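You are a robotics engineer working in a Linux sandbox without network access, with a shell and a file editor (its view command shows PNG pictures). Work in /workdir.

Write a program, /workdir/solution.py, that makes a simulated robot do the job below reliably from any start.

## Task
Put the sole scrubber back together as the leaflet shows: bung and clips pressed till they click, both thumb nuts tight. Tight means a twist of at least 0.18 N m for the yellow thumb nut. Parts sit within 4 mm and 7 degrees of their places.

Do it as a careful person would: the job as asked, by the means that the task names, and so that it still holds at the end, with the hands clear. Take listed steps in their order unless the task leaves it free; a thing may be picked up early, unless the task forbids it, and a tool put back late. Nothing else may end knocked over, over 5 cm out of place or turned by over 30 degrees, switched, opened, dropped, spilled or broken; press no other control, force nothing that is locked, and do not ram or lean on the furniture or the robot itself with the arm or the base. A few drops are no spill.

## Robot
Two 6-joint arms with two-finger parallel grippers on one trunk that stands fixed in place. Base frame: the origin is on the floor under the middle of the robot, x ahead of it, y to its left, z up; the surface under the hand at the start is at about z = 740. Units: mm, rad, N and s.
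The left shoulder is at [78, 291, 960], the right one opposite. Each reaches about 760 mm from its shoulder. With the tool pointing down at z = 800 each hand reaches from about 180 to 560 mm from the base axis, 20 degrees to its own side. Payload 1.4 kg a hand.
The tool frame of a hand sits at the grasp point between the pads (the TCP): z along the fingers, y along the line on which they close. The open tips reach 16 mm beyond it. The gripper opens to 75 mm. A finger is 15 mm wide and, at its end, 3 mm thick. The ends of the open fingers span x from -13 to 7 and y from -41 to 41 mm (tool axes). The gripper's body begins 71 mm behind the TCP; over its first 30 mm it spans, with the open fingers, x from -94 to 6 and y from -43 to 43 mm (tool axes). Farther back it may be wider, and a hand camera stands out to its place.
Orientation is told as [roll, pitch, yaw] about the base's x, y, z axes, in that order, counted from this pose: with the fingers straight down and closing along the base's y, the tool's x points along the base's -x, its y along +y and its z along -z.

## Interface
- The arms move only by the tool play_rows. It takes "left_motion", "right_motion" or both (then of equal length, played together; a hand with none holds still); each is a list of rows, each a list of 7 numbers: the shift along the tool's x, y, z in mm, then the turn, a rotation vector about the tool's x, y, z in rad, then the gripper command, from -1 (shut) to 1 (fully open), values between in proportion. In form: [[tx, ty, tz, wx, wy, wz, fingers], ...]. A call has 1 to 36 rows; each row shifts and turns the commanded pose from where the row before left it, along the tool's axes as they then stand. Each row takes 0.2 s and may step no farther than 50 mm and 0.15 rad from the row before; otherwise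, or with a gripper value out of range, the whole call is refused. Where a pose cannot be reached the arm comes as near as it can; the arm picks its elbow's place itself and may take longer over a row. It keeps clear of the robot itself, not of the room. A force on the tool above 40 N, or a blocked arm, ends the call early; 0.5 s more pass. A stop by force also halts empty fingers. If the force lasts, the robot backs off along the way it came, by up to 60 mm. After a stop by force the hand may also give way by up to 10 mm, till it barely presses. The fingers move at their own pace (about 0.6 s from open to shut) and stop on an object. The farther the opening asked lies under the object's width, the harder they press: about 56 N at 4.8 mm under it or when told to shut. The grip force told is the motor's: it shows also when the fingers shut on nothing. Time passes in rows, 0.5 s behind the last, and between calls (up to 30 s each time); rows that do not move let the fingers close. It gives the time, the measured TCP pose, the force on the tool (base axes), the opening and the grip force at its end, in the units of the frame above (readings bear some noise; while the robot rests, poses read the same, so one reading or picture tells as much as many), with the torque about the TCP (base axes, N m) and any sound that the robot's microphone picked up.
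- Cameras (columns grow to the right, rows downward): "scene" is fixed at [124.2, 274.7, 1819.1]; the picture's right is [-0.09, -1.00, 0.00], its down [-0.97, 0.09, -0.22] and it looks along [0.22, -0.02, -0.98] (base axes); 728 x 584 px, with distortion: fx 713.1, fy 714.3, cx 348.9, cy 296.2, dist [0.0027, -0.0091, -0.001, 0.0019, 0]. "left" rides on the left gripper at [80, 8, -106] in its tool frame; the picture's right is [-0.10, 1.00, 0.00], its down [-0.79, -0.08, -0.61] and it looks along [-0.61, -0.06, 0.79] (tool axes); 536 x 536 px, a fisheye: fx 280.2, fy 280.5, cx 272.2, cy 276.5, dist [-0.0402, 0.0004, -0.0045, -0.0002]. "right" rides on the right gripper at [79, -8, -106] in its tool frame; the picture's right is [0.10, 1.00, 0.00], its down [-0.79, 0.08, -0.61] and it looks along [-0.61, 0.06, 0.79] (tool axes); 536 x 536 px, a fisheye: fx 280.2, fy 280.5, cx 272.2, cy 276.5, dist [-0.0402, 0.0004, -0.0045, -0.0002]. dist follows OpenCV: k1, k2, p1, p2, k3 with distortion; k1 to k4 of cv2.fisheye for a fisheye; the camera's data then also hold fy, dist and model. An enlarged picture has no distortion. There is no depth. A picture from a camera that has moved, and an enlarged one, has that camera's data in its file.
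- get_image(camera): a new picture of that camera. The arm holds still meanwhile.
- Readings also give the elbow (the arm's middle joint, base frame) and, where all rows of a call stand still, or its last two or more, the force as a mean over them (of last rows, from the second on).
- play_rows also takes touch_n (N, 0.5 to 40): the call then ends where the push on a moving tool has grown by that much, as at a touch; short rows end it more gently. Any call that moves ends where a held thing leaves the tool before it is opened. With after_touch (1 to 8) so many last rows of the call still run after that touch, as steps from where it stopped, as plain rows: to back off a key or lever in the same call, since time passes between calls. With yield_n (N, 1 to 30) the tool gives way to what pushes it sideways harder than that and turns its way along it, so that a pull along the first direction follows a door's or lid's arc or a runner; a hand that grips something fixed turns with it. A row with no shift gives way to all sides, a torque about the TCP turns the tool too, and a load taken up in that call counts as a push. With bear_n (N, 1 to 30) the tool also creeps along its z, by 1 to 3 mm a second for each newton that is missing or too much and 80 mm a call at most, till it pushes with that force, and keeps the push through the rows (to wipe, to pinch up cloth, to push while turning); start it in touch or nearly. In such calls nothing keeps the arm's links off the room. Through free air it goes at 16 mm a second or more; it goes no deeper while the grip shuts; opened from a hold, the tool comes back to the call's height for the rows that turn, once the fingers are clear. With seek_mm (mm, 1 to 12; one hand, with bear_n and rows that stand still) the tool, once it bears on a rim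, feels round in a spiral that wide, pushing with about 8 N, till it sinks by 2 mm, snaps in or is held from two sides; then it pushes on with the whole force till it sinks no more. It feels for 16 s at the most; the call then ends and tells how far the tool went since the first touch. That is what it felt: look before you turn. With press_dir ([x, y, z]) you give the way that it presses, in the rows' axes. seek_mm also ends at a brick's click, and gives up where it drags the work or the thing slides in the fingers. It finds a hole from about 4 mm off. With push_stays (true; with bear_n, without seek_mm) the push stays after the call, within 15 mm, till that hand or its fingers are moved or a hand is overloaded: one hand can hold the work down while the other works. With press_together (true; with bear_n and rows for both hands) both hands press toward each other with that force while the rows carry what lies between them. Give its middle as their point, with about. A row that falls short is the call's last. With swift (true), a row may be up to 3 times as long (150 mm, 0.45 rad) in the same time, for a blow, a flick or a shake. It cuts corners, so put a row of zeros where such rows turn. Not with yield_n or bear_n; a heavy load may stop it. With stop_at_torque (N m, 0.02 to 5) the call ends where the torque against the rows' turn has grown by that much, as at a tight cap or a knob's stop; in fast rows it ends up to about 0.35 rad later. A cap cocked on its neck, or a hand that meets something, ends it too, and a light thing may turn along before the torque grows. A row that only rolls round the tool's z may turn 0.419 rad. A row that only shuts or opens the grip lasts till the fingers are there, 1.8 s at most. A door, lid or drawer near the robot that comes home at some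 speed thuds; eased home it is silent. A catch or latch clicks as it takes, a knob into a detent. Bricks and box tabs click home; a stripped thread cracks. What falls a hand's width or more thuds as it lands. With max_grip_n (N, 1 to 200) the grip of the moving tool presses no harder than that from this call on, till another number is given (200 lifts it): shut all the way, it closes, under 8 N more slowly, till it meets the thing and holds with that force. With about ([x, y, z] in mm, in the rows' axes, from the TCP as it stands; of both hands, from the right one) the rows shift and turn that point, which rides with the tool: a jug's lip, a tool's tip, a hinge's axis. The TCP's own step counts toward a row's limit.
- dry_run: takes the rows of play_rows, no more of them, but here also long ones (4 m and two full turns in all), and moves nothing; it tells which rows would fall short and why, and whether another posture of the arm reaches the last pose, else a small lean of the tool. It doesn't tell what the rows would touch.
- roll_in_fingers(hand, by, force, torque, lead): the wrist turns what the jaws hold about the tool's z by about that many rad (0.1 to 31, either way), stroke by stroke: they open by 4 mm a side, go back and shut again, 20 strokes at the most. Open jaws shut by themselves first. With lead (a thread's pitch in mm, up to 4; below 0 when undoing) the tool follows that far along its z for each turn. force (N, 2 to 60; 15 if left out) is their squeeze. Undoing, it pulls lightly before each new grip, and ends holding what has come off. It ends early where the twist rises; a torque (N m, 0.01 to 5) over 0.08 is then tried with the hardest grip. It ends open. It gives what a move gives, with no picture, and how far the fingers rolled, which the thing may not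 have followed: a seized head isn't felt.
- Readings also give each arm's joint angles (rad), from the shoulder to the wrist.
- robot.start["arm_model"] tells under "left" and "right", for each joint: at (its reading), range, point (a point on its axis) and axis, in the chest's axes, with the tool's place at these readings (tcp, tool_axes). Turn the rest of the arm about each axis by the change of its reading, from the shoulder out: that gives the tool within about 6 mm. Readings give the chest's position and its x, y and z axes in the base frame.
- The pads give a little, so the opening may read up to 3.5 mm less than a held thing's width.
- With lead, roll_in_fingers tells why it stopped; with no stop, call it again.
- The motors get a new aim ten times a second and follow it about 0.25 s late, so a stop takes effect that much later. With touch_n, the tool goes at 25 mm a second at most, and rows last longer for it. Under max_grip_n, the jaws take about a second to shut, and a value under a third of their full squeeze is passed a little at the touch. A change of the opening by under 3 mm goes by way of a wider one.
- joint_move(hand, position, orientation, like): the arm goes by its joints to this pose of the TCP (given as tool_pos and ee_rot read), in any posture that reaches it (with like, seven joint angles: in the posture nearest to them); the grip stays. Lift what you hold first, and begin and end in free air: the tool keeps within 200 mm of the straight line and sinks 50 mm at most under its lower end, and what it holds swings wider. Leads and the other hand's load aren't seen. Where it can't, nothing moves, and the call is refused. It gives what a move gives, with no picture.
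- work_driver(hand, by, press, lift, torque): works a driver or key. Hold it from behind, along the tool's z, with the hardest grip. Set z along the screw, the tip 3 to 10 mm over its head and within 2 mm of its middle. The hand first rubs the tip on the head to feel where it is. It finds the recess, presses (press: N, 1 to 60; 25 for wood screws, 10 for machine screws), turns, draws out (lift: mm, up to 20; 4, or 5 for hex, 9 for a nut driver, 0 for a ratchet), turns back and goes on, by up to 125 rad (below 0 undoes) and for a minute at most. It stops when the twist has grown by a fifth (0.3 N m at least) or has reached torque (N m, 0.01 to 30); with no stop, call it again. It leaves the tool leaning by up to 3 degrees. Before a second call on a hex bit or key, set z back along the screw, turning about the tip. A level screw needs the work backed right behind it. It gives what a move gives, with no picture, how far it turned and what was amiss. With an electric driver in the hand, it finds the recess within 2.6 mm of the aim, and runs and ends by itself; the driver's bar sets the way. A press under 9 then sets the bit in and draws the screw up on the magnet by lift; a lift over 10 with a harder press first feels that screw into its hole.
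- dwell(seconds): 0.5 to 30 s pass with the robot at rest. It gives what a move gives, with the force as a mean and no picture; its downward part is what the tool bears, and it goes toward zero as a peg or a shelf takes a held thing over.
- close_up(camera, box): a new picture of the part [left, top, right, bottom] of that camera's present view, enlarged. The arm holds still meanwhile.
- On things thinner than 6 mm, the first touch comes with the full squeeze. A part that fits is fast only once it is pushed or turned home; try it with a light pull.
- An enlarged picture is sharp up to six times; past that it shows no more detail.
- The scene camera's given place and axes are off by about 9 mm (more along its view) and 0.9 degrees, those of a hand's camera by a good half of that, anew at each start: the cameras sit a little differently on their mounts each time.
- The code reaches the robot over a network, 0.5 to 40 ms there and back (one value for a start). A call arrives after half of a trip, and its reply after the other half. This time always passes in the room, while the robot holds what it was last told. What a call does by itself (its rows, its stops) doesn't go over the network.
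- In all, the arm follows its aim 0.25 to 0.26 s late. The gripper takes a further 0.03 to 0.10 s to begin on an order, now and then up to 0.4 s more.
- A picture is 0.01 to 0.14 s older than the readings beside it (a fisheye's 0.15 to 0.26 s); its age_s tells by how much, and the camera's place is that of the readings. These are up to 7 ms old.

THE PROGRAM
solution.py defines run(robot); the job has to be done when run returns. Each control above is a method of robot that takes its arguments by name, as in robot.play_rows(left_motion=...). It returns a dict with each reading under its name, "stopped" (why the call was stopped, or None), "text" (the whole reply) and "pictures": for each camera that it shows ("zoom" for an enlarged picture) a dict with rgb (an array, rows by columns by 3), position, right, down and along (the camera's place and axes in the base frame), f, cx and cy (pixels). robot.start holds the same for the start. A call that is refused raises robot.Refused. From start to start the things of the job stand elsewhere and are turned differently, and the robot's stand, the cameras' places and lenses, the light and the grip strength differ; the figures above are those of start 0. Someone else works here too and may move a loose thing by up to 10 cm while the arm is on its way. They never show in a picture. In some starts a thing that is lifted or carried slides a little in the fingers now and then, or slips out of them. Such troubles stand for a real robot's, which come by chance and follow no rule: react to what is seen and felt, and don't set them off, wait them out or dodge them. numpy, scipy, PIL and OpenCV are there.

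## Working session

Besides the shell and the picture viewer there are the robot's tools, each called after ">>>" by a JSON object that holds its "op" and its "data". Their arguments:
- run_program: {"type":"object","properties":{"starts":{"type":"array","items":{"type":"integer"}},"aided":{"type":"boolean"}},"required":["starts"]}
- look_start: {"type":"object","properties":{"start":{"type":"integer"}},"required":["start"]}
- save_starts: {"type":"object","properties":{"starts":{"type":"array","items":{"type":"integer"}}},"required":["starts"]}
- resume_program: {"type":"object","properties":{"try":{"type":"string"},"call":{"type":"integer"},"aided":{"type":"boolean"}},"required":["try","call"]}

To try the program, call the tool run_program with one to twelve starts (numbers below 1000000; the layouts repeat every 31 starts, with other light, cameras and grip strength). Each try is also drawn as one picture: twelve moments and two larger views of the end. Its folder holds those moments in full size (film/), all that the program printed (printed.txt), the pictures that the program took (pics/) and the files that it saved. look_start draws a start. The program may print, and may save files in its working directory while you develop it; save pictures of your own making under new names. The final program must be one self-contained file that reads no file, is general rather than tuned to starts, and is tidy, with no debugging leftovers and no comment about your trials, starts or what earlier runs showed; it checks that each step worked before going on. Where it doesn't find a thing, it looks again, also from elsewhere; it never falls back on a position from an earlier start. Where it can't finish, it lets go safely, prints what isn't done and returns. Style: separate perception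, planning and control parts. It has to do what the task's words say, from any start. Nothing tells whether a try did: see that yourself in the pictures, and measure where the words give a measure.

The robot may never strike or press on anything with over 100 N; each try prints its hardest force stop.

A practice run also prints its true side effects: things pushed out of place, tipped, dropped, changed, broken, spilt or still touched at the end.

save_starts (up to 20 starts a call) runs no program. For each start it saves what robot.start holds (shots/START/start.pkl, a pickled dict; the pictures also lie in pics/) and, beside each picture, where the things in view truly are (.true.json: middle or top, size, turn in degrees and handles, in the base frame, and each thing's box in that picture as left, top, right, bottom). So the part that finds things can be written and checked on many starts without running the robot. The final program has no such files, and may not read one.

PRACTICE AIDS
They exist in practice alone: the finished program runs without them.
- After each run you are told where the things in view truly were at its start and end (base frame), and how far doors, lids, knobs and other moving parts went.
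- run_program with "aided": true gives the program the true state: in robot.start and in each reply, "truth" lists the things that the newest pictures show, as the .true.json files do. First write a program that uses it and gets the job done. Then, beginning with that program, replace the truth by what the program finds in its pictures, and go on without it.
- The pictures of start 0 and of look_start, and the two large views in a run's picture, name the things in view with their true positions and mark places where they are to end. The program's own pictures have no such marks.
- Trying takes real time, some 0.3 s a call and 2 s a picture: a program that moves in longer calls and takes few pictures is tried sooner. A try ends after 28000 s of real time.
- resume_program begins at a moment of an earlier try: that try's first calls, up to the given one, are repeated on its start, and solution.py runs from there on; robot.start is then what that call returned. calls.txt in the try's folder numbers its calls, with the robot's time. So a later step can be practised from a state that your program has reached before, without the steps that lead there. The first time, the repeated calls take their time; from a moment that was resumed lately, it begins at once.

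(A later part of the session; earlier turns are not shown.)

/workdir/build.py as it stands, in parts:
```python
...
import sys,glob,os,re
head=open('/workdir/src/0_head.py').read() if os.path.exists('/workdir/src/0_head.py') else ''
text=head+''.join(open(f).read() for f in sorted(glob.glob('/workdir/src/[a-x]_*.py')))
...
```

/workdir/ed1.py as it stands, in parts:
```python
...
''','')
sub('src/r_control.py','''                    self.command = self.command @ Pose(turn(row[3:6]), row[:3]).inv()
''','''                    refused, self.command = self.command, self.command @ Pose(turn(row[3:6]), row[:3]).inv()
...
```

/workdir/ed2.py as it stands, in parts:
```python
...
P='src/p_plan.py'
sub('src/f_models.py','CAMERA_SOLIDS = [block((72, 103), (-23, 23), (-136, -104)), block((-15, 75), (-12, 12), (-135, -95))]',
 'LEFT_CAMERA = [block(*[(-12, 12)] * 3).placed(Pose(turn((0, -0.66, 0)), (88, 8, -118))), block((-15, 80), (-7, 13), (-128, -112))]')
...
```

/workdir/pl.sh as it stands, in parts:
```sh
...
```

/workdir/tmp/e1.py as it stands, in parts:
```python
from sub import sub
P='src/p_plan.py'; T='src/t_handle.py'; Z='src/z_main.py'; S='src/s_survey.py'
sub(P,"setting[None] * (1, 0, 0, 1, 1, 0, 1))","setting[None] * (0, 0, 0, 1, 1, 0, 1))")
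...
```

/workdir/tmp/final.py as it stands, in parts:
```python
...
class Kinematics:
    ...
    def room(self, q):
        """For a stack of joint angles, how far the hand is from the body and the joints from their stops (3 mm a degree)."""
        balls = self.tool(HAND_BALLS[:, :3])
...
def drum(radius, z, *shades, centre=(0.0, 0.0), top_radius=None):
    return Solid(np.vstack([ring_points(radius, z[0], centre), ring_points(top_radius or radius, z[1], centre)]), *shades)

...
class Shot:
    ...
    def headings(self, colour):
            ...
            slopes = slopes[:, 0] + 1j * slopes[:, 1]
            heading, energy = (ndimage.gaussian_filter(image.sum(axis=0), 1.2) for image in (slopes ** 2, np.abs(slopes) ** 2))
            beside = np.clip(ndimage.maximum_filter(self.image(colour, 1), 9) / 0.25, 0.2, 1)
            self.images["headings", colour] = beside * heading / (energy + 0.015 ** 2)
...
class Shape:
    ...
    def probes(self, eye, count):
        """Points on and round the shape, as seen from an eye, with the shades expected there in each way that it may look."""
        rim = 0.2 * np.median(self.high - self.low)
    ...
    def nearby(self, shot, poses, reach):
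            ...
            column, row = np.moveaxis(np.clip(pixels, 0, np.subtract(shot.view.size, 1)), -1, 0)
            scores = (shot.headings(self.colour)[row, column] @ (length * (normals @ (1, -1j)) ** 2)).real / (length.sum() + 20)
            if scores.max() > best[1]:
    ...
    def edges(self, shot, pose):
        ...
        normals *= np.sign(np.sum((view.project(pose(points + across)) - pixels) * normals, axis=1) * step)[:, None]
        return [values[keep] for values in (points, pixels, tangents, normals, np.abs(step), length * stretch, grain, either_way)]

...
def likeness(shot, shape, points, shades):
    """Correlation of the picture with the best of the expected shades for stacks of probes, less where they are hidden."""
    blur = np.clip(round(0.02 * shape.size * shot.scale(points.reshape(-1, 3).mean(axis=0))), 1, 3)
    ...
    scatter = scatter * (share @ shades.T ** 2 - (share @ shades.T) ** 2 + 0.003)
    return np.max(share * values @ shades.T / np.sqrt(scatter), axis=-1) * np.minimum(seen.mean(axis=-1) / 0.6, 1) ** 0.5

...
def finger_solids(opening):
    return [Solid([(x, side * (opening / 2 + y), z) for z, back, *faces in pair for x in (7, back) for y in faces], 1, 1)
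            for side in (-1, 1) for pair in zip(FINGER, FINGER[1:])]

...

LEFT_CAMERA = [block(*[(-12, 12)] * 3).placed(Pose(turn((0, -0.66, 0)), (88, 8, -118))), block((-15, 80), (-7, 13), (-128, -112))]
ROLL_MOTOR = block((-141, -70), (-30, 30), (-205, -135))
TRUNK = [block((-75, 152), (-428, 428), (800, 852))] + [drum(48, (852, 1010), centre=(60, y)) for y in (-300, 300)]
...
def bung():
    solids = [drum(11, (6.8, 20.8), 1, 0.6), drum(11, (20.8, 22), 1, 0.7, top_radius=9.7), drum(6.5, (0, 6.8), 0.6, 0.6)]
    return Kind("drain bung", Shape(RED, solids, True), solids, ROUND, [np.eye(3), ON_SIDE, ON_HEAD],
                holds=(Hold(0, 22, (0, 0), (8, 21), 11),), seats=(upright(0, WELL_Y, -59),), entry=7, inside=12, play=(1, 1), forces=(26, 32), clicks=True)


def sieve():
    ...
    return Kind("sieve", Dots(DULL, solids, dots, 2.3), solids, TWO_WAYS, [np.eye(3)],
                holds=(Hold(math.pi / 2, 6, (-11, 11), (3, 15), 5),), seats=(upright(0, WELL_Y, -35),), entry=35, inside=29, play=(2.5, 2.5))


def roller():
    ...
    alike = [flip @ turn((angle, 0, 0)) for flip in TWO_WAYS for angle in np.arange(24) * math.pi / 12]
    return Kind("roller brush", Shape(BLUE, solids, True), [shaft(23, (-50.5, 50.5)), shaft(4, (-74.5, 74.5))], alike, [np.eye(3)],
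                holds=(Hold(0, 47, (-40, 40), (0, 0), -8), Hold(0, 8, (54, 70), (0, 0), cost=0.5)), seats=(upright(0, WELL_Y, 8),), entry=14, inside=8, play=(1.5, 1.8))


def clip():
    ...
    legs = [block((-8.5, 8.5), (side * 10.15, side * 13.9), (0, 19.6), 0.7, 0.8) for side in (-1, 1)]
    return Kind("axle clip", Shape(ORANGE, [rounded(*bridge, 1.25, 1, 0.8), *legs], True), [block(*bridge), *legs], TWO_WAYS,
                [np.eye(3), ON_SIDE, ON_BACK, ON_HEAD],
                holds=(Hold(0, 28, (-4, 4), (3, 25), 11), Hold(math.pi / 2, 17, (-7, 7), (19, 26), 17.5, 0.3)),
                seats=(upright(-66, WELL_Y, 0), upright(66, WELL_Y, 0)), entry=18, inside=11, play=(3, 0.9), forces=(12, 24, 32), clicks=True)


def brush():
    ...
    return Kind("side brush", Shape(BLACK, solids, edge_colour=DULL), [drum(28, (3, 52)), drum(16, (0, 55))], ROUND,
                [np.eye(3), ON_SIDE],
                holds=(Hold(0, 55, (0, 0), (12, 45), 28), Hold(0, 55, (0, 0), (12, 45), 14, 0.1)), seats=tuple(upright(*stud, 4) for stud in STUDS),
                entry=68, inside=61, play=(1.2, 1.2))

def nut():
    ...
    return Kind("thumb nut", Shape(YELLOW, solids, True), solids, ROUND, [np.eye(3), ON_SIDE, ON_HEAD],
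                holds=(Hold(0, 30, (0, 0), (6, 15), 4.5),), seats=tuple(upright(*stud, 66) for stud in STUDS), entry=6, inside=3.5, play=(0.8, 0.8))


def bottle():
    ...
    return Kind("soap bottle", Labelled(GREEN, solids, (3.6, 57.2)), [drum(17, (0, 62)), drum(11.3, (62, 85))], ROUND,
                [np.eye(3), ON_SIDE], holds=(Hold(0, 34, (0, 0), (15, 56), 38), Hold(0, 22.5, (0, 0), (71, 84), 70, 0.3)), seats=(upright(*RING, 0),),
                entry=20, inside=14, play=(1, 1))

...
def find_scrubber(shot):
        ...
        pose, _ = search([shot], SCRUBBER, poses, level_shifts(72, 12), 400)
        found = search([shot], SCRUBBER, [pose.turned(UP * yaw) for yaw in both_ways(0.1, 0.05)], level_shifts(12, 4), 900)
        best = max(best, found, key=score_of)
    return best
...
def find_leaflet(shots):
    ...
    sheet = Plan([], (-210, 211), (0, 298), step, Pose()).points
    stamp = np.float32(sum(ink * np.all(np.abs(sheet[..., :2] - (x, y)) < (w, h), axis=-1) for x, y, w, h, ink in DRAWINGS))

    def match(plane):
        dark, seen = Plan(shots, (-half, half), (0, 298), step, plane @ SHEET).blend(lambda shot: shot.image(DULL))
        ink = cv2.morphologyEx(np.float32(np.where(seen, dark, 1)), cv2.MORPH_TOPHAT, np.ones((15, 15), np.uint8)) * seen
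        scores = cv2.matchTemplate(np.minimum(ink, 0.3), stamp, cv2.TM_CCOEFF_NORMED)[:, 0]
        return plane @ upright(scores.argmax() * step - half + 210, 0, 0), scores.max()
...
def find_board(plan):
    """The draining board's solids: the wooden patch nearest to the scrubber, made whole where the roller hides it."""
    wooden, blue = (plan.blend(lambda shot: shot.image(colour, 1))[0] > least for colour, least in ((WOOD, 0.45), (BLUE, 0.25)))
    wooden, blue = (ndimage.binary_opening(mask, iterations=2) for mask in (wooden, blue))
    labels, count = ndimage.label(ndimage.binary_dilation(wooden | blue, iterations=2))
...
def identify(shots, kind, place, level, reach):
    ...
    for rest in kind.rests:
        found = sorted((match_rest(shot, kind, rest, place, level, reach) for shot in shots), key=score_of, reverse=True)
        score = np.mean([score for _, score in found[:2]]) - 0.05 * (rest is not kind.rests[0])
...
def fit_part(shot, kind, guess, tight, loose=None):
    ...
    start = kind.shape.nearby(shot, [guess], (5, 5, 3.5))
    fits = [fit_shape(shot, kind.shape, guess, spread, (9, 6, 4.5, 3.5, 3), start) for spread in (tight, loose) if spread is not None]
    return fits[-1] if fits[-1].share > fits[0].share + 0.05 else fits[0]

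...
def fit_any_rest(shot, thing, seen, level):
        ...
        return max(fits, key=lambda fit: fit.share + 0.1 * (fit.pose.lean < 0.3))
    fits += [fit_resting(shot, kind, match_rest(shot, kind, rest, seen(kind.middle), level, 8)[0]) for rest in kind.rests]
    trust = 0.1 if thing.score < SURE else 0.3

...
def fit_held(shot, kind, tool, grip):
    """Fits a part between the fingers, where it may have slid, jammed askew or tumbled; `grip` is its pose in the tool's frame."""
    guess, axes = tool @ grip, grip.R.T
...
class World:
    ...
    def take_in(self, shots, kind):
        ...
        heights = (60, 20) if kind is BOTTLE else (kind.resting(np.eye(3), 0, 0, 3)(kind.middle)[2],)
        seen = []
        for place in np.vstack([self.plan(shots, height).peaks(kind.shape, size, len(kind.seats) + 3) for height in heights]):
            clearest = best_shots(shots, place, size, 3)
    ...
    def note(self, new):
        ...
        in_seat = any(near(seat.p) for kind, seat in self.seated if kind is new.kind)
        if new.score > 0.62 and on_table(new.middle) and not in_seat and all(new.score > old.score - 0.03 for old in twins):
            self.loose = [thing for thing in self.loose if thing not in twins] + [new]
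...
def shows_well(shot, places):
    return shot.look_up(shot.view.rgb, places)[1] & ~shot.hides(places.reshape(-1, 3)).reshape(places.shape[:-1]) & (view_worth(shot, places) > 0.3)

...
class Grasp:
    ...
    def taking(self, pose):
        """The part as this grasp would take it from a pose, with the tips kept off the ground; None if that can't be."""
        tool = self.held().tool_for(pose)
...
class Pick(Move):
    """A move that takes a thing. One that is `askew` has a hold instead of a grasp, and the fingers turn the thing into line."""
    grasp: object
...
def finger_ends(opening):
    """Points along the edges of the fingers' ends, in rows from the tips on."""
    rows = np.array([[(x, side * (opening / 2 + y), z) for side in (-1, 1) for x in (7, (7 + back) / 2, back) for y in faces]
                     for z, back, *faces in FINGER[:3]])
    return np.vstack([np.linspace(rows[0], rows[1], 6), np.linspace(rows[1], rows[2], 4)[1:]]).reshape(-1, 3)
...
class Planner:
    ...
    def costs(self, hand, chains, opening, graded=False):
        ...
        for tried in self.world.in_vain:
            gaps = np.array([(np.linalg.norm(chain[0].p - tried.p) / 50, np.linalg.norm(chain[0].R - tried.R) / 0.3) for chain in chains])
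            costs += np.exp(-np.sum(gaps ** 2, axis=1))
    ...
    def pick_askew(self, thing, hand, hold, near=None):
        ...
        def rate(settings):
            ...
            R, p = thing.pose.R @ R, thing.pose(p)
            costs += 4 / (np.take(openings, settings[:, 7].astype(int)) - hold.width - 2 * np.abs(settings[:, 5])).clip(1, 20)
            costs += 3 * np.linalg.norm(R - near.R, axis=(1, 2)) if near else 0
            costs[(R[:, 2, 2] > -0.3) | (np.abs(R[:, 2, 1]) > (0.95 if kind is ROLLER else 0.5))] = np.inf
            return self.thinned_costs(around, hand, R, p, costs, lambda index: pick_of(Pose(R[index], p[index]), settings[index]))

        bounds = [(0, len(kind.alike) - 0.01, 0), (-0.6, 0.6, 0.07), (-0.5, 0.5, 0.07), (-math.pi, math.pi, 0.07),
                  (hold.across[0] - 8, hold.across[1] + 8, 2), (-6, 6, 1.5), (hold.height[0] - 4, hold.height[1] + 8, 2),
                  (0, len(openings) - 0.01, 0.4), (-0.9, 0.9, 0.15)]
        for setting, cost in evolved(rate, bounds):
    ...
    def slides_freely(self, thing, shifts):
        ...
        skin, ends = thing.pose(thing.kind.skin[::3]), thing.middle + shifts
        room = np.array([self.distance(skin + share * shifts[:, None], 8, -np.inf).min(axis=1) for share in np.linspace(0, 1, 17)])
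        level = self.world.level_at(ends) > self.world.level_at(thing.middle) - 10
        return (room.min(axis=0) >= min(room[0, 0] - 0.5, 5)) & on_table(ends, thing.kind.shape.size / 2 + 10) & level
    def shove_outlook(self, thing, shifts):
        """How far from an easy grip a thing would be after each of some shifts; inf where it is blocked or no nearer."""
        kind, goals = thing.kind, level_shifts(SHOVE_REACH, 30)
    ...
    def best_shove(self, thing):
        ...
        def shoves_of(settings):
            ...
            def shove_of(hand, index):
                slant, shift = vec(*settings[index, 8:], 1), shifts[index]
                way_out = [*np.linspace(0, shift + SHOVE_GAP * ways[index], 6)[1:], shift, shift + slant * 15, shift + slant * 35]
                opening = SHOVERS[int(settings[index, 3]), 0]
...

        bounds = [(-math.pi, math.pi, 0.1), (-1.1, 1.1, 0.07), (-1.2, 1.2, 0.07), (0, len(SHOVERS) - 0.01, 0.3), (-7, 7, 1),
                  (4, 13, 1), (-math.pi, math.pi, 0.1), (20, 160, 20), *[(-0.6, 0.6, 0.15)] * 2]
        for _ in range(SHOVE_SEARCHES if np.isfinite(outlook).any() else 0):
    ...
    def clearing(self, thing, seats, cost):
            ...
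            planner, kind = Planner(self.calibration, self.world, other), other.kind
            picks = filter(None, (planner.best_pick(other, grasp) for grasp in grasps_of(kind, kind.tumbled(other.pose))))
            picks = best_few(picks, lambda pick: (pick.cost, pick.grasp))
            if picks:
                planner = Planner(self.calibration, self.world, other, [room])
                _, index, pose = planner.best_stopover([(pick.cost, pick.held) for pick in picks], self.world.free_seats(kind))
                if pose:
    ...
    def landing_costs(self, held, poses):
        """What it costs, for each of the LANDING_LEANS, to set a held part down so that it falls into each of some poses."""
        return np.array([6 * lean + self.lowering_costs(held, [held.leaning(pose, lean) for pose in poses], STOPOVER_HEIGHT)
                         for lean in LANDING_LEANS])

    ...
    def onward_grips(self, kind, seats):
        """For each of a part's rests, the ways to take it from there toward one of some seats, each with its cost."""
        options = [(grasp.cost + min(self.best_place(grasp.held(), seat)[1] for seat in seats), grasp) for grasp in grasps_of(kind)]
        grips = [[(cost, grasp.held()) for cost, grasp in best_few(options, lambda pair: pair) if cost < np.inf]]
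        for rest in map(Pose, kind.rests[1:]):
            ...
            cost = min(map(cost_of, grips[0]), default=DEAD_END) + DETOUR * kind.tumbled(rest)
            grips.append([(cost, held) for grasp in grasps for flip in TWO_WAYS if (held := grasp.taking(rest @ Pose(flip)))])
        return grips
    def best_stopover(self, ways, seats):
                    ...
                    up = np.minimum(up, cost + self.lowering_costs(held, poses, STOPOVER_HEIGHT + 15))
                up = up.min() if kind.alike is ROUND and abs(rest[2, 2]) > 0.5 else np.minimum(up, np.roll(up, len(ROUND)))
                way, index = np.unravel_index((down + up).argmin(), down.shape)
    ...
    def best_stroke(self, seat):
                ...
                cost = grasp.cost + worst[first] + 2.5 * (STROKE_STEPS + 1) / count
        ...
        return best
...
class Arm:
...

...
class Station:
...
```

```bash
cd /workdir && cp -r src tmp/src_before_wrap && cat > ed4.py <<'E'
from sub import sub
def S(f,*pairs):
    for a,b in zip(pairs[::2],pairs[1::2]): sub('src/'+f+'.py',a,b)
open('src/0_head.py','w').write('''"""Puts the sole scrubber back together as its leaflet shows: bung, sieve, roller, clips, brushes, thumb nuts, bottle.

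Perception  Models of the scrubber and its parts are fitted to edges in the pictures. Each sight of the scrubber also
            corrects the arms' joint offsets and the cameras' mounts, so all is worked out in the scrubber's frame.
Planning    Hand, grip and path are chosen for reach and clearance; a part that no single grip can take to its seat is
            shoved or set down on the way.
Control     The arms are brought to rest on their aims, feel for each opening and press with set forces. Every part is
            looked at after it has been let go, and is fetched again if it doesn't sit right.
"""
''')
S('b_arm','For a stack of joint angles, how far the hand is from the body and the joints from their stops (3 mm a degree).',
  'For stacked joint angles, the mm from hand to body, or from a joint to its stop at 3 mm a degree.')
S('c_solids','''    return Solid(np.vstack([ring_points(radius, z[0], centre), ring_points(top_radius or radius, z[1], centre)]), *shades)''',
'''    rings = ring_points(radius, z[0], centre), ring_points(top_radius or radius, z[1], centre)
    return Solid(np.vstack(rings), *shades)''')
S('e_track','''            heading, energy = (ndimage.gaussian_filter(image.sum(axis=0), 1.2) for image in (slopes ** 2, np.abs(slopes) ** 2))''',
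'''            heading, energy = (ndimage.gaussian_filter(image.sum(axis=0), 1.2)
                               for image in (slopes ** 2, np.abs(slopes) ** 2))''',
'Points on and round the shape, as seen from an eye, with the shades expected there in each way that it may look.',
'Points on and round the shape as seen from an eye, and their shades in each way that it may look.',
'''            scores = (shot.headings(self.colour)[row, column] @ (length * (normals @ (1, -1j)) ** 2)).real / (length.sum() + 20)''',
'''            headings = length * (normals @ (1, -1j)) ** 2
            scores = (shot.headings(self.colour)[row, column] @ headings).real / (length.sum() + 20)''',
'''        return [values[keep] for values in (points, pixels, tangents, normals, np.abs(step), length * stretch, grain, either_way)]''',
'''        pieces = points, pixels, tangents, normals, np.abs(step), length * stretch, grain, either_way
        return [values[keep] for values in pieces]''',
'Correlation of the picture with the best of the expected shades for stacks of probes, less where they are hidden.',
'Correlation of the picture with the best of the expected shades for stacks of probes, less where hidden.',
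'''    return np.max(share * values @ shades.T / np.sqrt(scatter), axis=-1) * np.minimum(seen.mean(axis=-1) / 0.6, 1) ** 0.5''',
'''    in_sight = np.minimum(seen.mean(axis=-1) / 0.6, 1) ** 0.5
    return np.max(share * values @ shades.T / np.sqrt(scatter), axis=-1) * in_sight''')
S('f_models','''    return [Solid([(x, side * (opening / 2 + y), z) for z, back, *faces in pair for x in (7, back) for y in faces], 1, 1)
            for side in (-1, 1) for pair in zip(FINGER, FINGER[1:])]''',
'''    corners = [[(x, side * (opening / 2 + y), z) for z, back, *faces in pair for x in (7, back) for y in faces]
               for side in (-1, 1) for pair in zip(FINGER, FINGER[1:])]
    return [Solid(piece, 1, 1) for piece in corners]''',
'''(88, 8, -118))), block((-15, 80)''','''(88, 8, -118))),
               block((-15, 80)''',
'''top_radius=9.7), drum(6.5,''','''top_radius=9.7),
              drum(6.5,''',
'''seats=(upright(0, WELL_Y, -59),), entry=7,''','''seats=(upright(0, WELL_Y, -59),),
                entry=7,''',
'''seats=(upright(0, WELL_Y, -35),), entry=35,''','''seats=(upright(0, WELL_Y, -35),),
                entry=35,''',
'''    return Kind("roller brush", Shape(BLUE, solids, True), [shaft(23, (-50.5, 50.5)), shaft(4, (-74.5, 74.5))], alike, [np.eye(3)],''',
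'''    body = [shaft(23, (-50.5, 50.5)), shaft(4, (-74.5, 74.5))]
    return Kind("roller brush", Shape(BLUE, solids, True), body, alike, [np.eye(3)],''',
'''cost=0.5)), seats=(upright(0, WELL_Y, 8),),''','''cost=0.5)),
                seats=(upright(0, WELL_Y, 8),),''',
'''    return Kind("axle clip", Shape(ORANGE, [rounded(*bridge, 1.25, 1, 0.8), *legs], True), [block(*bridge), *legs], TWO_WAYS,
                [np.eye(3), ON_SIDE, ON_BACK, ON_HEAD],''','''    return Kind("axle clip", Shape(ORANGE, [rounded(*bridge, 1.25, 1, 0.8), *legs], True), [block(*bridge), *legs],
                TWO_WAYS, [np.eye(3), ON_SIDE, ON_BACK, ON_HEAD],''',
'''upright(66, WELL_Y, 0)), entry=18,''','''upright(66, WELL_Y, 0)),
                entry=18,''',
'''14, 0.1)), seats=tuple(upright(*stud, 4) for stud in STUDS),
                entry=68''','''14, 0.1)),
                seats=tuple(upright(*stud, 4) for stud in STUDS), entry=68''',
'''seats=tuple(upright(*stud, 66) for stud in STUDS), entry=6,''','''seats=tuple(upright(*stud, 66) for stud in STUDS),
                entry=6,''',
'''[np.eye(3), ON_SIDE], holds=(Hold(0, 34, (0, 0), (15, 56), 38), Hold(0, 22.5, (0, 0), (71, 84), 70, 0.3)), seats=(upright(*RING, 0),),
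                entry=20,''','''[np.eye(3), ON_SIDE],
                holds=(Hold(0, 34, (0, 0), (15, 56), 38), Hold(0, 22.5, (0, 0), (71, 84), 70, 0.3)),
                seats=(upright(*RING, 0),), entry=20,''')
S('h_find','''        found = search([shot], SCRUBBER, [pose.turned(UP * yaw) for yaw in both_ways(0.1, 0.05)], level_shifts(12, 4), 900)
        best = max(best, found, key=score_of)''','''        poses = [pose.turned(UP * yaw) for yaw in both_ways(0.1, 0.05)]
        best = max(best, search([shot], SCRUBBER, poses, level_shifts(12, 4), 900), key=score_of)''',
'''    stamp = np.float32(sum(ink * np.all(np.abs(sheet[..., :2] - (x, y)) < (w, h), axis=-1) for x, y, w, h, ink in DRAWINGS))''',
'''    stamp = np.float32(sum(ink * np.all(np.abs(sheet[..., :2] - (x, y)) < (w, h), axis=-1)
                           for x, y, w, h, ink in DRAWINGS))''',
'''        ink = cv2.morphologyEx(np.float32(np.where(seen, dark, 1)), cv2.MORPH_TOPHAT, np.ones((15, 15), np.uint8)) * seen
        scores = cv2.matchTemplate(np.minimum(ink, 0.3),''','''        ink = cv2.morphologyEx(np.float32(np.where(seen, dark, 1)), cv2.MORPH_TOPHAT, np.ones((15, 15), np.uint8))
        scores = cv2.matchTemplate(np.minimum(ink * seen, 0.3),''',
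'''> least for colour, least in ((WOOD''','''> least
                    for colour, least in ((WOOD''',
'''        found = sorted((match_rest(shot, kind, rest, place, level, reach) for shot in shots), key=score_of, reverse=True)''',
'''        found = [match_rest(shot, kind, rest, place, level, reach) for shot in shots]
        found.sort(key=score_of, reverse=True)''',
'''(9, 6, 4.5, 3.5, 3), start) for spread in''','''(9, 6, 4.5, 3.5, 3), start)
            for spread in''',
'''seen(kind.middle), level, 8)[0]) for rest in kind.rests]''','''seen(kind.middle), level, 8)[0])
             for rest in kind.rests]''',
"Fits a part between the fingers, where it may have slid, jammed askew or tumbled; `grip` is its pose in the tool's frame.",
"Fits a held part, which may have slid, jammed askew or tumbled; `grip` is its pose in the tool's frame.",
'''        seen = []
        for place in np.vstack([self.plan(shots, height).peaks(kind.shape, size, len(kind.seats) + 3) for height in heights]):''',
'''        peaks, seen = [self.plan(shots, height).peaks(kind.shape, size, len(kind.seats) + 3) for height in heights], []
        for place in np.vstack(peaks):''',
'''        if new.score > 0.62 and on_table(new.middle) and not in_seat and all(new.score > old.score - 0.03 for old in twins):''',
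'''        as_good = all(new.score > old.score - 0.03 for old in twins)
        if new.score > 0.62 and as_good and on_table(new.middle) and not in_seat:''',
'''    return shot.look_up(shot.view.rgb, places)[1] & ~shot.hides(places.reshape(-1, 3)).reshape(places.shape[:-1]) & (view_worth(shot, places) > 0.3)''',
'''    hidden = shot.hides(places.reshape(-1, 3)).reshape(places.shape[:-1])
    return shot.look_up(shot.view.rgb, places)[1] & ~hidden & (view_worth(shot, places) > 0.3)''')
S('p_plan',"The part as this grasp would take it from a pose, with the tips kept off the ground; None if that can't be.",
"The part as this grasp would take it from a pose, with the tips kept off the ground; or None.",
"A move that takes a thing. One that is `askew` has a hold instead of a grasp, and the fingers turn the thing into line.",
"A move that takes a thing. One that is `askew` has a hold for its grasp: the fingers turn the thing into line.",
'''    rows = np.array([[(x, side * (opening / 2 + y), z) for side in (-1, 1) for x in (7, (7 + back) / 2, back) for y in faces]
                     for z, back, *faces in FINGER[:3]])''','''    rows = np.array([[(x, side * (opening / 2 + y), z) for side in (-1, 1) for x in (7, (7 + back) / 2, back)
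                      for y in faces] for z, back, *faces in FINGER[:3]])''',
'''            gaps = np.array([(np.linalg.norm(chain[0].p - tried.p) / 50, np.linalg.norm(chain[0].R - tried.R) / 0.3) for chain in chains])''',
'''            gaps = np.array([(np.linalg.norm(tool.p - tried.p) / 50, np.linalg.norm(tool.R - tried.R) / 0.3)
                             for tool, *_ in chains])''',
'''            costs += 4 / (np.take(openings, settings[:, 7].astype(int)) - hold.width - 2 * np.abs(settings[:, 5])).clip(1, 20)''',
'''            spare = np.take(openings, settings[:, 7].astype(int)) - hold.width - 2 * np.abs(settings[:, 5])
            costs += 4 / spare.clip(1, 20)''',
'''R, p, costs, lambda index: pick_of(''','''R, p, costs,
                                      lambda index: pick_of(''',
'''                  (hold.across[0] - 8, hold.across[1] + 8, 2), (-6, 6, 1.5), (hold.height[0] - 4, hold.height[1] + 8, 2),
                  (0, len(openings)''','''                  (hold.across[0] - 8, hold.across[1] + 8, 2), (-6, 6, 1.5),
                  (hold.height[0] - 4, hold.height[1] + 8, 2), (0, len(openings)''',
'''8, -np.inf).min(axis=1) for share in''','''8, -np.inf).min(axis=1)
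                         for share in''',
"How far from an easy grip a thing would be after each of some shifts; inf where it is blocked or no nearer.",
"How far from an easy grip a thing would be after each of some shifts; inf if blocked or no nearer.",
'''                way_out = [*np.linspace(0, shift + SHOVE_GAP * ways[index], 6)[1:], shift, shift + slant * 15, shift + slant * 35]''',
'''                stroke = np.linspace(0, shift + SHOVE_GAP * ways[index], 6)[1:]
                way_out = [*stroke, shift, shift + slant * 15, shift + slant * 35]''',
'''(0, len(SHOVERS) - 0.01, 0.3), (-7, 7, 1),
                  (4, 13, 1)''','''(0, len(SHOVERS) - 0.01, 0.3),
                  (-7, 7, 1), (4, 13, 1)''',
'''            picks = filter(None, (planner.best_pick(other, grasp) for grasp in grasps_of(kind, kind.tumbled(other.pose))))
            picks = best_few(picks, lambda pick: (pick.cost, pick.grasp))''',
'''            picks = [planner.best_pick(other, grasp) for grasp in grasps_of(kind, kind.tumbled(other.pose))]
            picks = best_few(filter(None, picks), lambda pick: (pick.cost, pick.grasp))''',
'''                _, index, pose = planner.best_stopover([(pick.cost, pick.held) for pick in picks], self.world.free_seats(kind))''',
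'''                ways = [(pick.cost, pick.held) for pick in picks]
                _, index, pose = planner.best_stopover(ways, self.world.free_seats(kind))''',
'''        """What it costs, for each of the LANDING_LEANS, to set a held part down so that it falls into each of some poses."""
        return np.array([6 * lean + self.lowering_costs(held, [held.leaning(pose, lean) for pose in poses], STOPOVER_HEIGHT)
                         for lean in LANDING_LEANS])''',
'''        """What it costs, at each of the LANDING_LEANS, to set a held part down to fall into each of some poses."""
        leaning = [[held.leaning(pose, lean) for pose in poses] for lean in LANDING_LEANS]
        return np.array([self.lowering_costs(held, row, STOPOVER_HEIGHT) for row in leaning]) + 6 * LANDING_LEANS[:, None]''',
'''for seat in seats), grasp) for grasp in grasps_of(kind)]''','''for seat in seats), grasp)
                   for grasp in grasps_of(kind)]''',
'''            grips.append([(cost, held) for grasp in grasps for flip in TWO_WAYS if (held := grasp.taking(rest @ Pose(flip)))])''',
'''            takings = [grasp.taking(rest @ Pose(flip)) for grasp in grasps for flip in TWO_WAYS]
            grips.append([(cost, held) for held in takings if held])''',
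'''                up = up.min() if kind.alike is ROUND and abs(rest[2, 2]) > 0.5 else np.minimum(up, np.roll(up, len(ROUND)))''',
'''                all_alike = kind.alike is ROUND and abs(rest[2, 2]) > 0.5
                up = up.min() if all_alike else np.minimum(up, np.roll(up, len(ROUND)))''',
'''                best = min(best, (cost, grasp.hand, (2 * tools)[first:first + count]), key=cost_of) if count > 4 else best''',
'''                if count > 4:
                    best = min(best, (cost, grasp.hand, (2 * tools)[first:first + count]), key=cost_of)''',
"The cost and the tool pose for a camera to look down on a target and see some points, unlike some earlier eyes.",
"The cost and tool pose for a camera to look down on a target and see some points, unlike earlier eyes.",
"How likely a missing thing is at each of some places: most where it was last seen or nothing was ever seen.",
"How likely a missing thing is at some places: most where it was last seen or nothing was ever seen.",
'''        chance = (1 + 5.0 * self.world.unseen) * np.clip((780 - remote) / 100, 0, 1) * np.exp(-(places[..., 0] / 400) ** 2)''',
'''        chance = (1 + 5.0 * self.world.unseen) * np.clip((780 - remote) / 100, 0, 1)
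        chance *= np.exp(-(places[..., 0] / 400) ** 2)''',
'''            clear = self.clearance(hand, [self.calibration.tool(hand, angles) for angles in joints], joints, opening, load, 14)''',
'''            tools = [self.calibration.tool(hand, angles) for angles in joints]
            clear = self.clearance(hand, tools, joints, opening, load, 14)''',
'''            pulls = [tool.shifted(UP * (height - tool.p[2]) + inward * pull) for pull in (0, 25, 50, 90, 140, 200, -50, -100)]''',
'''            lifted = tool.shifted(UP * (height - tool.p[2]))
            pulls = [lifted.shifted(inward * pull) for pull in (0, 25, 50, 90, 140, 200, -50, -100)]''')
S('r_control','''        start, goal = self.command, self.kinematics.tool_at(np.clip(joints, *(self.kinematics.limits + (0.004, -0.004)).T))''',
'''        joints = np.clip(joints, *(self.kinematics.limits + (0.004, -0.004)).T)
        start, goal = self.command, self.kinematics.tool_at(joints)''',
'''        ramp = np.arange(1, 200)
        count = next(n for n in ramp if np.minimum(np.minimum(ramp[:n], ramp[:n][::-1]) / 3, 1).sum() * pace >= marks[-1])
        steps = np.minimum(np.minimum(ramp[:count], ramp[:count][::-1]) / 3, 1)''',
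'''        ramps = (np.minimum(np.arange(1, count + 1) / 3, 1) for count in itertools.count(1))
        steps = next(steps for steps in (np.minimum(up, up[::-1]) for up in ramps) if steps.sum() * pace >= marks[-1])''',
'''        self.play(self.rows_along([self.joints] * math.ceil(joint_gap(self.bend, bend) / 15 + 0.01), bend) + self.still(1))''',
'''        count = math.ceil(joint_gap(self.bend, bend) / 15 + 0.01)
        self.play(self.rows_along([self.joints] * count, bend) + self.still(1))''')
S('s_survey','''        used = fit.share > 0.6 and fit.amount > (15 if fit.share > 0.8 else 40) and self.calibration.observe(capture, fit)''',
'''        clear = fit.share > 0.6 and fit.amount > (15 if fit.share > 0.8 else 40)
        used = clear and self.calibration.observe(capture, fit)''')
S('t_handle',"Looks at a thing and takes a hand up to it; gives the thing and the move as they are now, or None for either.",
"Looks at a thing and takes a hand up to it; gives the thing and the move as they are now, or None.",
'''            pose = min((thing.pose @ Pose(R) for R in thing.kind.alike), key=lambda lying: lying.gap(pose)[1]).toward(pose, 0.3)''',
'''            lying = min((thing.pose @ Pose(R) for R in thing.kind.alike), key=lambda alike: alike.gap(pose)[1])
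            pose = lying.toward(pose, 0.3)''',
'''        arm, mouth, half = self.arms[held.hand], aim.shifted(UP * held.kind.entry), held.kind.corners.max(axis=0) * (1, 1, 0)
        ways = []''','''        arm, mouth = self.arms[held.hand], aim.shifted(UP * held.kind.entry)
        half, ways = held.kind.corners.max(axis=0) * (1, 1, 0), []''',
"Feels for a seat's opening and takes a part home; notes where it landed in vain, and tells whether it is home.",
"Feels for a seat's opening and takes a part home; notes where it landed in vain; tells whether it is home.",
"Sets a held part down on the table, to rest in a given pose if the grip allows that or else in the best one.",
"Sets a held part down on the table, in a given pose if the grip allows that or else in the best one.")
S('p_plan','''        return np.array([self.lowering_costs(held, row, STOPOVER_HEIGHT) for row in leaning]) + 6 * LANDING_LEANS[:, None]''',
'''        return 6 * LANDING_LEANS[:, None] + [self.lowering_costs(held, row, STOPOVER_HEIGHT) for row in leaning]''')
E
PYTHONPATH=. python3 ed4.py; awk 'length>120{print FILENAME":"FNR": "length": "$0}' src/*.py | grep -v "#DEV$"; python3 build.py final; python3 chk.py; cat exp/harness.py | head -80
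```

```text
undefined []
unused ['BUNG', '__doc__', 'run']
long lines 0 120


# ---- development harness ----
import pickle, time, traceback, os, copy
np.set_printoptions(precision=2, suppress=True, linewidth=200)
T0 = time.time()
DEV = dict(robot=None, n=0, images=True)


def note(*a):
    r = DEV["robot"]
    with open("notes.txt", "a") as f:
        print(f"[{r.calls if r else 0:4d} {time.time() - T0:4.0f}s]", *a, file=f)


def _dot(im, p, col, r=14):
    if np.abs(p).max() < 5000:
        cv2.circle(im, tuple(map(int, np.round(p * 16))), r, col, -1, cv2.LINE_AA, 4)


def save_overlay(name, shot, edges=(), wires=()):
    if not DEV["images"]:
        return
    im = shot.view.rgb.copy()
    for solids, pose in wires:
        eye = pose.inv()(shot.eye)
        P = np.vstack([s.outline(eye, 3 / shot.scale(pose(solids[0].middle)))[0] for s in solids])
        ok = cast(solids, eye, unit(P - eye))[0] > np.linalg.norm(P - eye, axis=1) - 1.0
        for p in shot.view.project(pose(P[ok])):
            _dot(im, p, (255, 0, 255), 8)
    for shape, pose in edges:
        e = shape.match(shot, pose, 3.5)
        for p, w, x, rr in zip(shot.view.project(pose(e.points)), e.weights, e.expected, e.misfit(pose)):
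            _dot(im, p, (0, 255, 0) if w > .3 * x and abs(rr) < 1.4 else (255, 0, 0))
    os.makedirs("dbg", exist_ok=True)
    DEV["n"] += 1
    cv2.imwrite(f"dbg/{DEV['robot'].calls:03d}_{DEV['n']:03d}_{name}.jpg", im[:, :, ::-1])


def show_scrubber(station, capture, shot, fit, used):
    note("  base", capture.hand, "share %.2f amount %d" % (fit.share, fit.amount), used, np.degrees(fit.pose.twist[:3]), fit.pose.p,
         "chi %.1f" % station.calibration.last[1] if used else "")
    save_overlay("base", shot, [(SCRUBBER, fit.pose)])


def show_part(name, shot, kind, fit, guess, wires=()):
    d = (guess.inv() @ fit.pose).twist
    note("  " + name, kind.name, "share %.2f amount %d" % (fit.share, fit.amount), np.degrees(guess.R @ d[:3]), guess.R @ d[3:])
    save_overlay(name, shot, [(kind.shape, fit.pose)], wires)
    keep_shot(name, shot, kind=kind, fit=fit.pose, guess=guess, tool=shot.screens[0][1])


def state(st, arm, held, turned, tag):
    part = arm.tool @ held.grip
    note("   ", tag, "off", part.p - turned.p, "rot", np.degrees(rotvec_of(part.R @ turned.R.T)), "F", arm.reply[arm.hand + "_force"], "M", arm.reply[arm.hand + "_moment"], "open", arm.opening, "short", np.degrees(arm.aim - arm.joints), arm.sounds)


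def true_of(word):
    return [{k: t[k] for k in t if k in ("centre", "yaw", "tilt", "foot_top_z", "size")} for t in DEV.get("truth", []) if word in t["name"]]


def show_world(st, shots, kinds=STEPS):
    for k in kinds:
        note(k.name, *[f"{t.middle[:2].round()} yaw {math.degrees(t.pose.yaw):.0f} lean {math.degrees(t.pose.lean):.0f} s {t.score:.2f};" for t in st.world.candidates(k)])
    save_overlay("world", shots[0], wires=st.world.bodies() + ([(st.world.board, Pose())] if st.world.board else []) + st.world.leaflet[:1])


class Recorder:
    """Counts calls and keeps the replies without their pixels."""

    def __init__(self, robot, calls=0):
        self.robot, self.calls, self.log = robot, calls, []
        self.start, self.Refused = robot.start, robot.Refused

    def __getattr__(self, name):
        def call(**kw):
            if name == "dry_run":
                self.calls += 1
                reply = self.robot.dry_run(**kw)
                self.log.append((self.calls, name, {}, {**reply, "pictures": {}}))
```

```bash
cd /workdir && PYTHONPATH=. python3 - <<'E'
from sub import sub
sub('src/r_control.py','for count in itertools.count(1))','for count in range(1, 200))')
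E
python3 - <<'E'
import numpy as np
for total in (0,5,30,77,400,1500):
    pace=40.; ramp=np.arange(1,200)
    count = next(n for n in ramp if np.minimum(np.minimum(ramp[:n], ramp[:n][::-1]) / 3, 1).sum() * pace >= total)
    a = np.minimum(np.minimum(ramp[:count], ramp[:count][::-1]) / 3, 1)
    ramps = (np.minimum(np.arange(1, count + 1) / 3, 1) for count in range(1, 200))
    b = next(steps for steps in (np.minimum(up, up[::-1]) for up in ramps) if steps.sum() * pace >= total)
    print(np.allclose(a,b),end=' ')
E
cd /workdir && (timeout 500 ./pl.sh 1 13 2>&1 | tail -25 | cut -c1-200); (timeout 200 python3 t104.py 2>&1 | tail -8 | cut -c1-200)
```

```text
True True True True True True  1 bu l15 0.4|si l~ 2.0>l15 0.1|br l15 0.2|cl r15 0.1|cl r0 1.8>l15 0.1|br r15 0.0|br l22 1.9|nu r-22 0.8 Sr17 0.1|nu r~ 6.3>l15 0.0 Sl17 0.1|bo r15 0.0| 44
13 bu l15 0.1|si r~ 3.7>l15 0.2|br l15 0.2|cl l15* 1.6>l30 0.4|cl l~ 5.9>l60 2.9>l15 0.1|br l15 0.0|br l15 0.1|nu l15 0.0 Sl17 0.1|nu l15 0.1 Sl17 0.1|bo l22 0.1| 28
soap bottle right [230. 138. -72.] 101.16662502288818 165.452
thumb nut right [290.   138.   -71.95] 126.41667127609253
```

```bash
cd /workdir && for r in runs/023_* runs/024_*; do python3 - $r <<'E'
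import sys,re
L=[(int(m[1]),int(m[2])) for l in open(sys.argv[1]+'/notes.txt') if (m:=re.match(r'\[\s*(\d+)\s+(\d+)s\]',l))]
from collections import defaultdict
d=defaultdict(list)
for c,t in L: d[c].append(t)
g=max((max(v)-min(v),c) for c,v in d.items())
print(sys.argv[1][5:],g,L[-1],end=' | ')
E
done; echo; tail -5 runs/023_start203/notes.txt | cut -c1-200; tail -3 runs/023_start203/calls.txt | cut -c1-200; cat runs/023_start203/printed.txt | tail -5; free -m
```

```text
023_start187 (118, 454) (852, 2613) | 023_start188 (124, 39) (647, 1915) | 023_start190 (64, 39) (698, 2260) | 023_start193 (95, 39) (785, 2181) | 023_start197 (128, 219) (842, 2727) | 023_start199 (121, 38) (1081, 3339) | 023_start201 (120, 509) (714, 2364) | 023_start202 (92, 41) (775, 2087) | 023_start203 (97, 43) (177, 671) | 023_start206 (130, 145) (747, 2876) | 023_start208 (108, 45) (955, 2992) | 023_start211 (98, 331) (707, 3154) | 024_start220 (62, 39) (720, 1478) | 024_start222 (41, 39) (709, 1590) | 024_start225 (61, 39) (759, 1593) | 024_start229 (63, 39) (683, 1625) | 024_start230 (77, 36) (825, 1801) | 024_start231 (72, 39) (768, 1546) | 024_start232 (58, 41) (991, 2071) | 024_start234 (61, 43) (1162, 2206) | 024_start236 (50, 40) (772, 1721) | 024_start240 (69, 39) (764, 1646) | 024_start242 (54, 39) (587, 1485) | 024_start243 (54, 39) (835, 1711) | 
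[ 161  583s] route left 3 0.97 [0.95 0.95]
[ 164  616s]   base left share 0.92 amount 54 True [-3.01 -0.24  1.31] [1.32 3.76 2.72] chi 2.3
[ 164  616s] study roller brush 0.88 [-6.17 -3.08  0.  ]
[ 165  621s]   rest roller brush share 0.48 amount 55 [0.02 1.61 2.09] [-1.09  0.15  2.21]
[ 177  671s] at part [  1.68 -15.79  -1.91] 3.59
180 254.1 s play_rows
181 254.1 s dry_run
182 256.4 s play_rows
               total        used        free      shared  buff/cache   available
Mem:            3984         371        3515          13         341        3612
Swap:              0           0           0
```

```bash
cd /workdir && python3 build.py && python3 -c "import ast;ast.parse(open('solution.py').read())"
```

```text
(no output)
```

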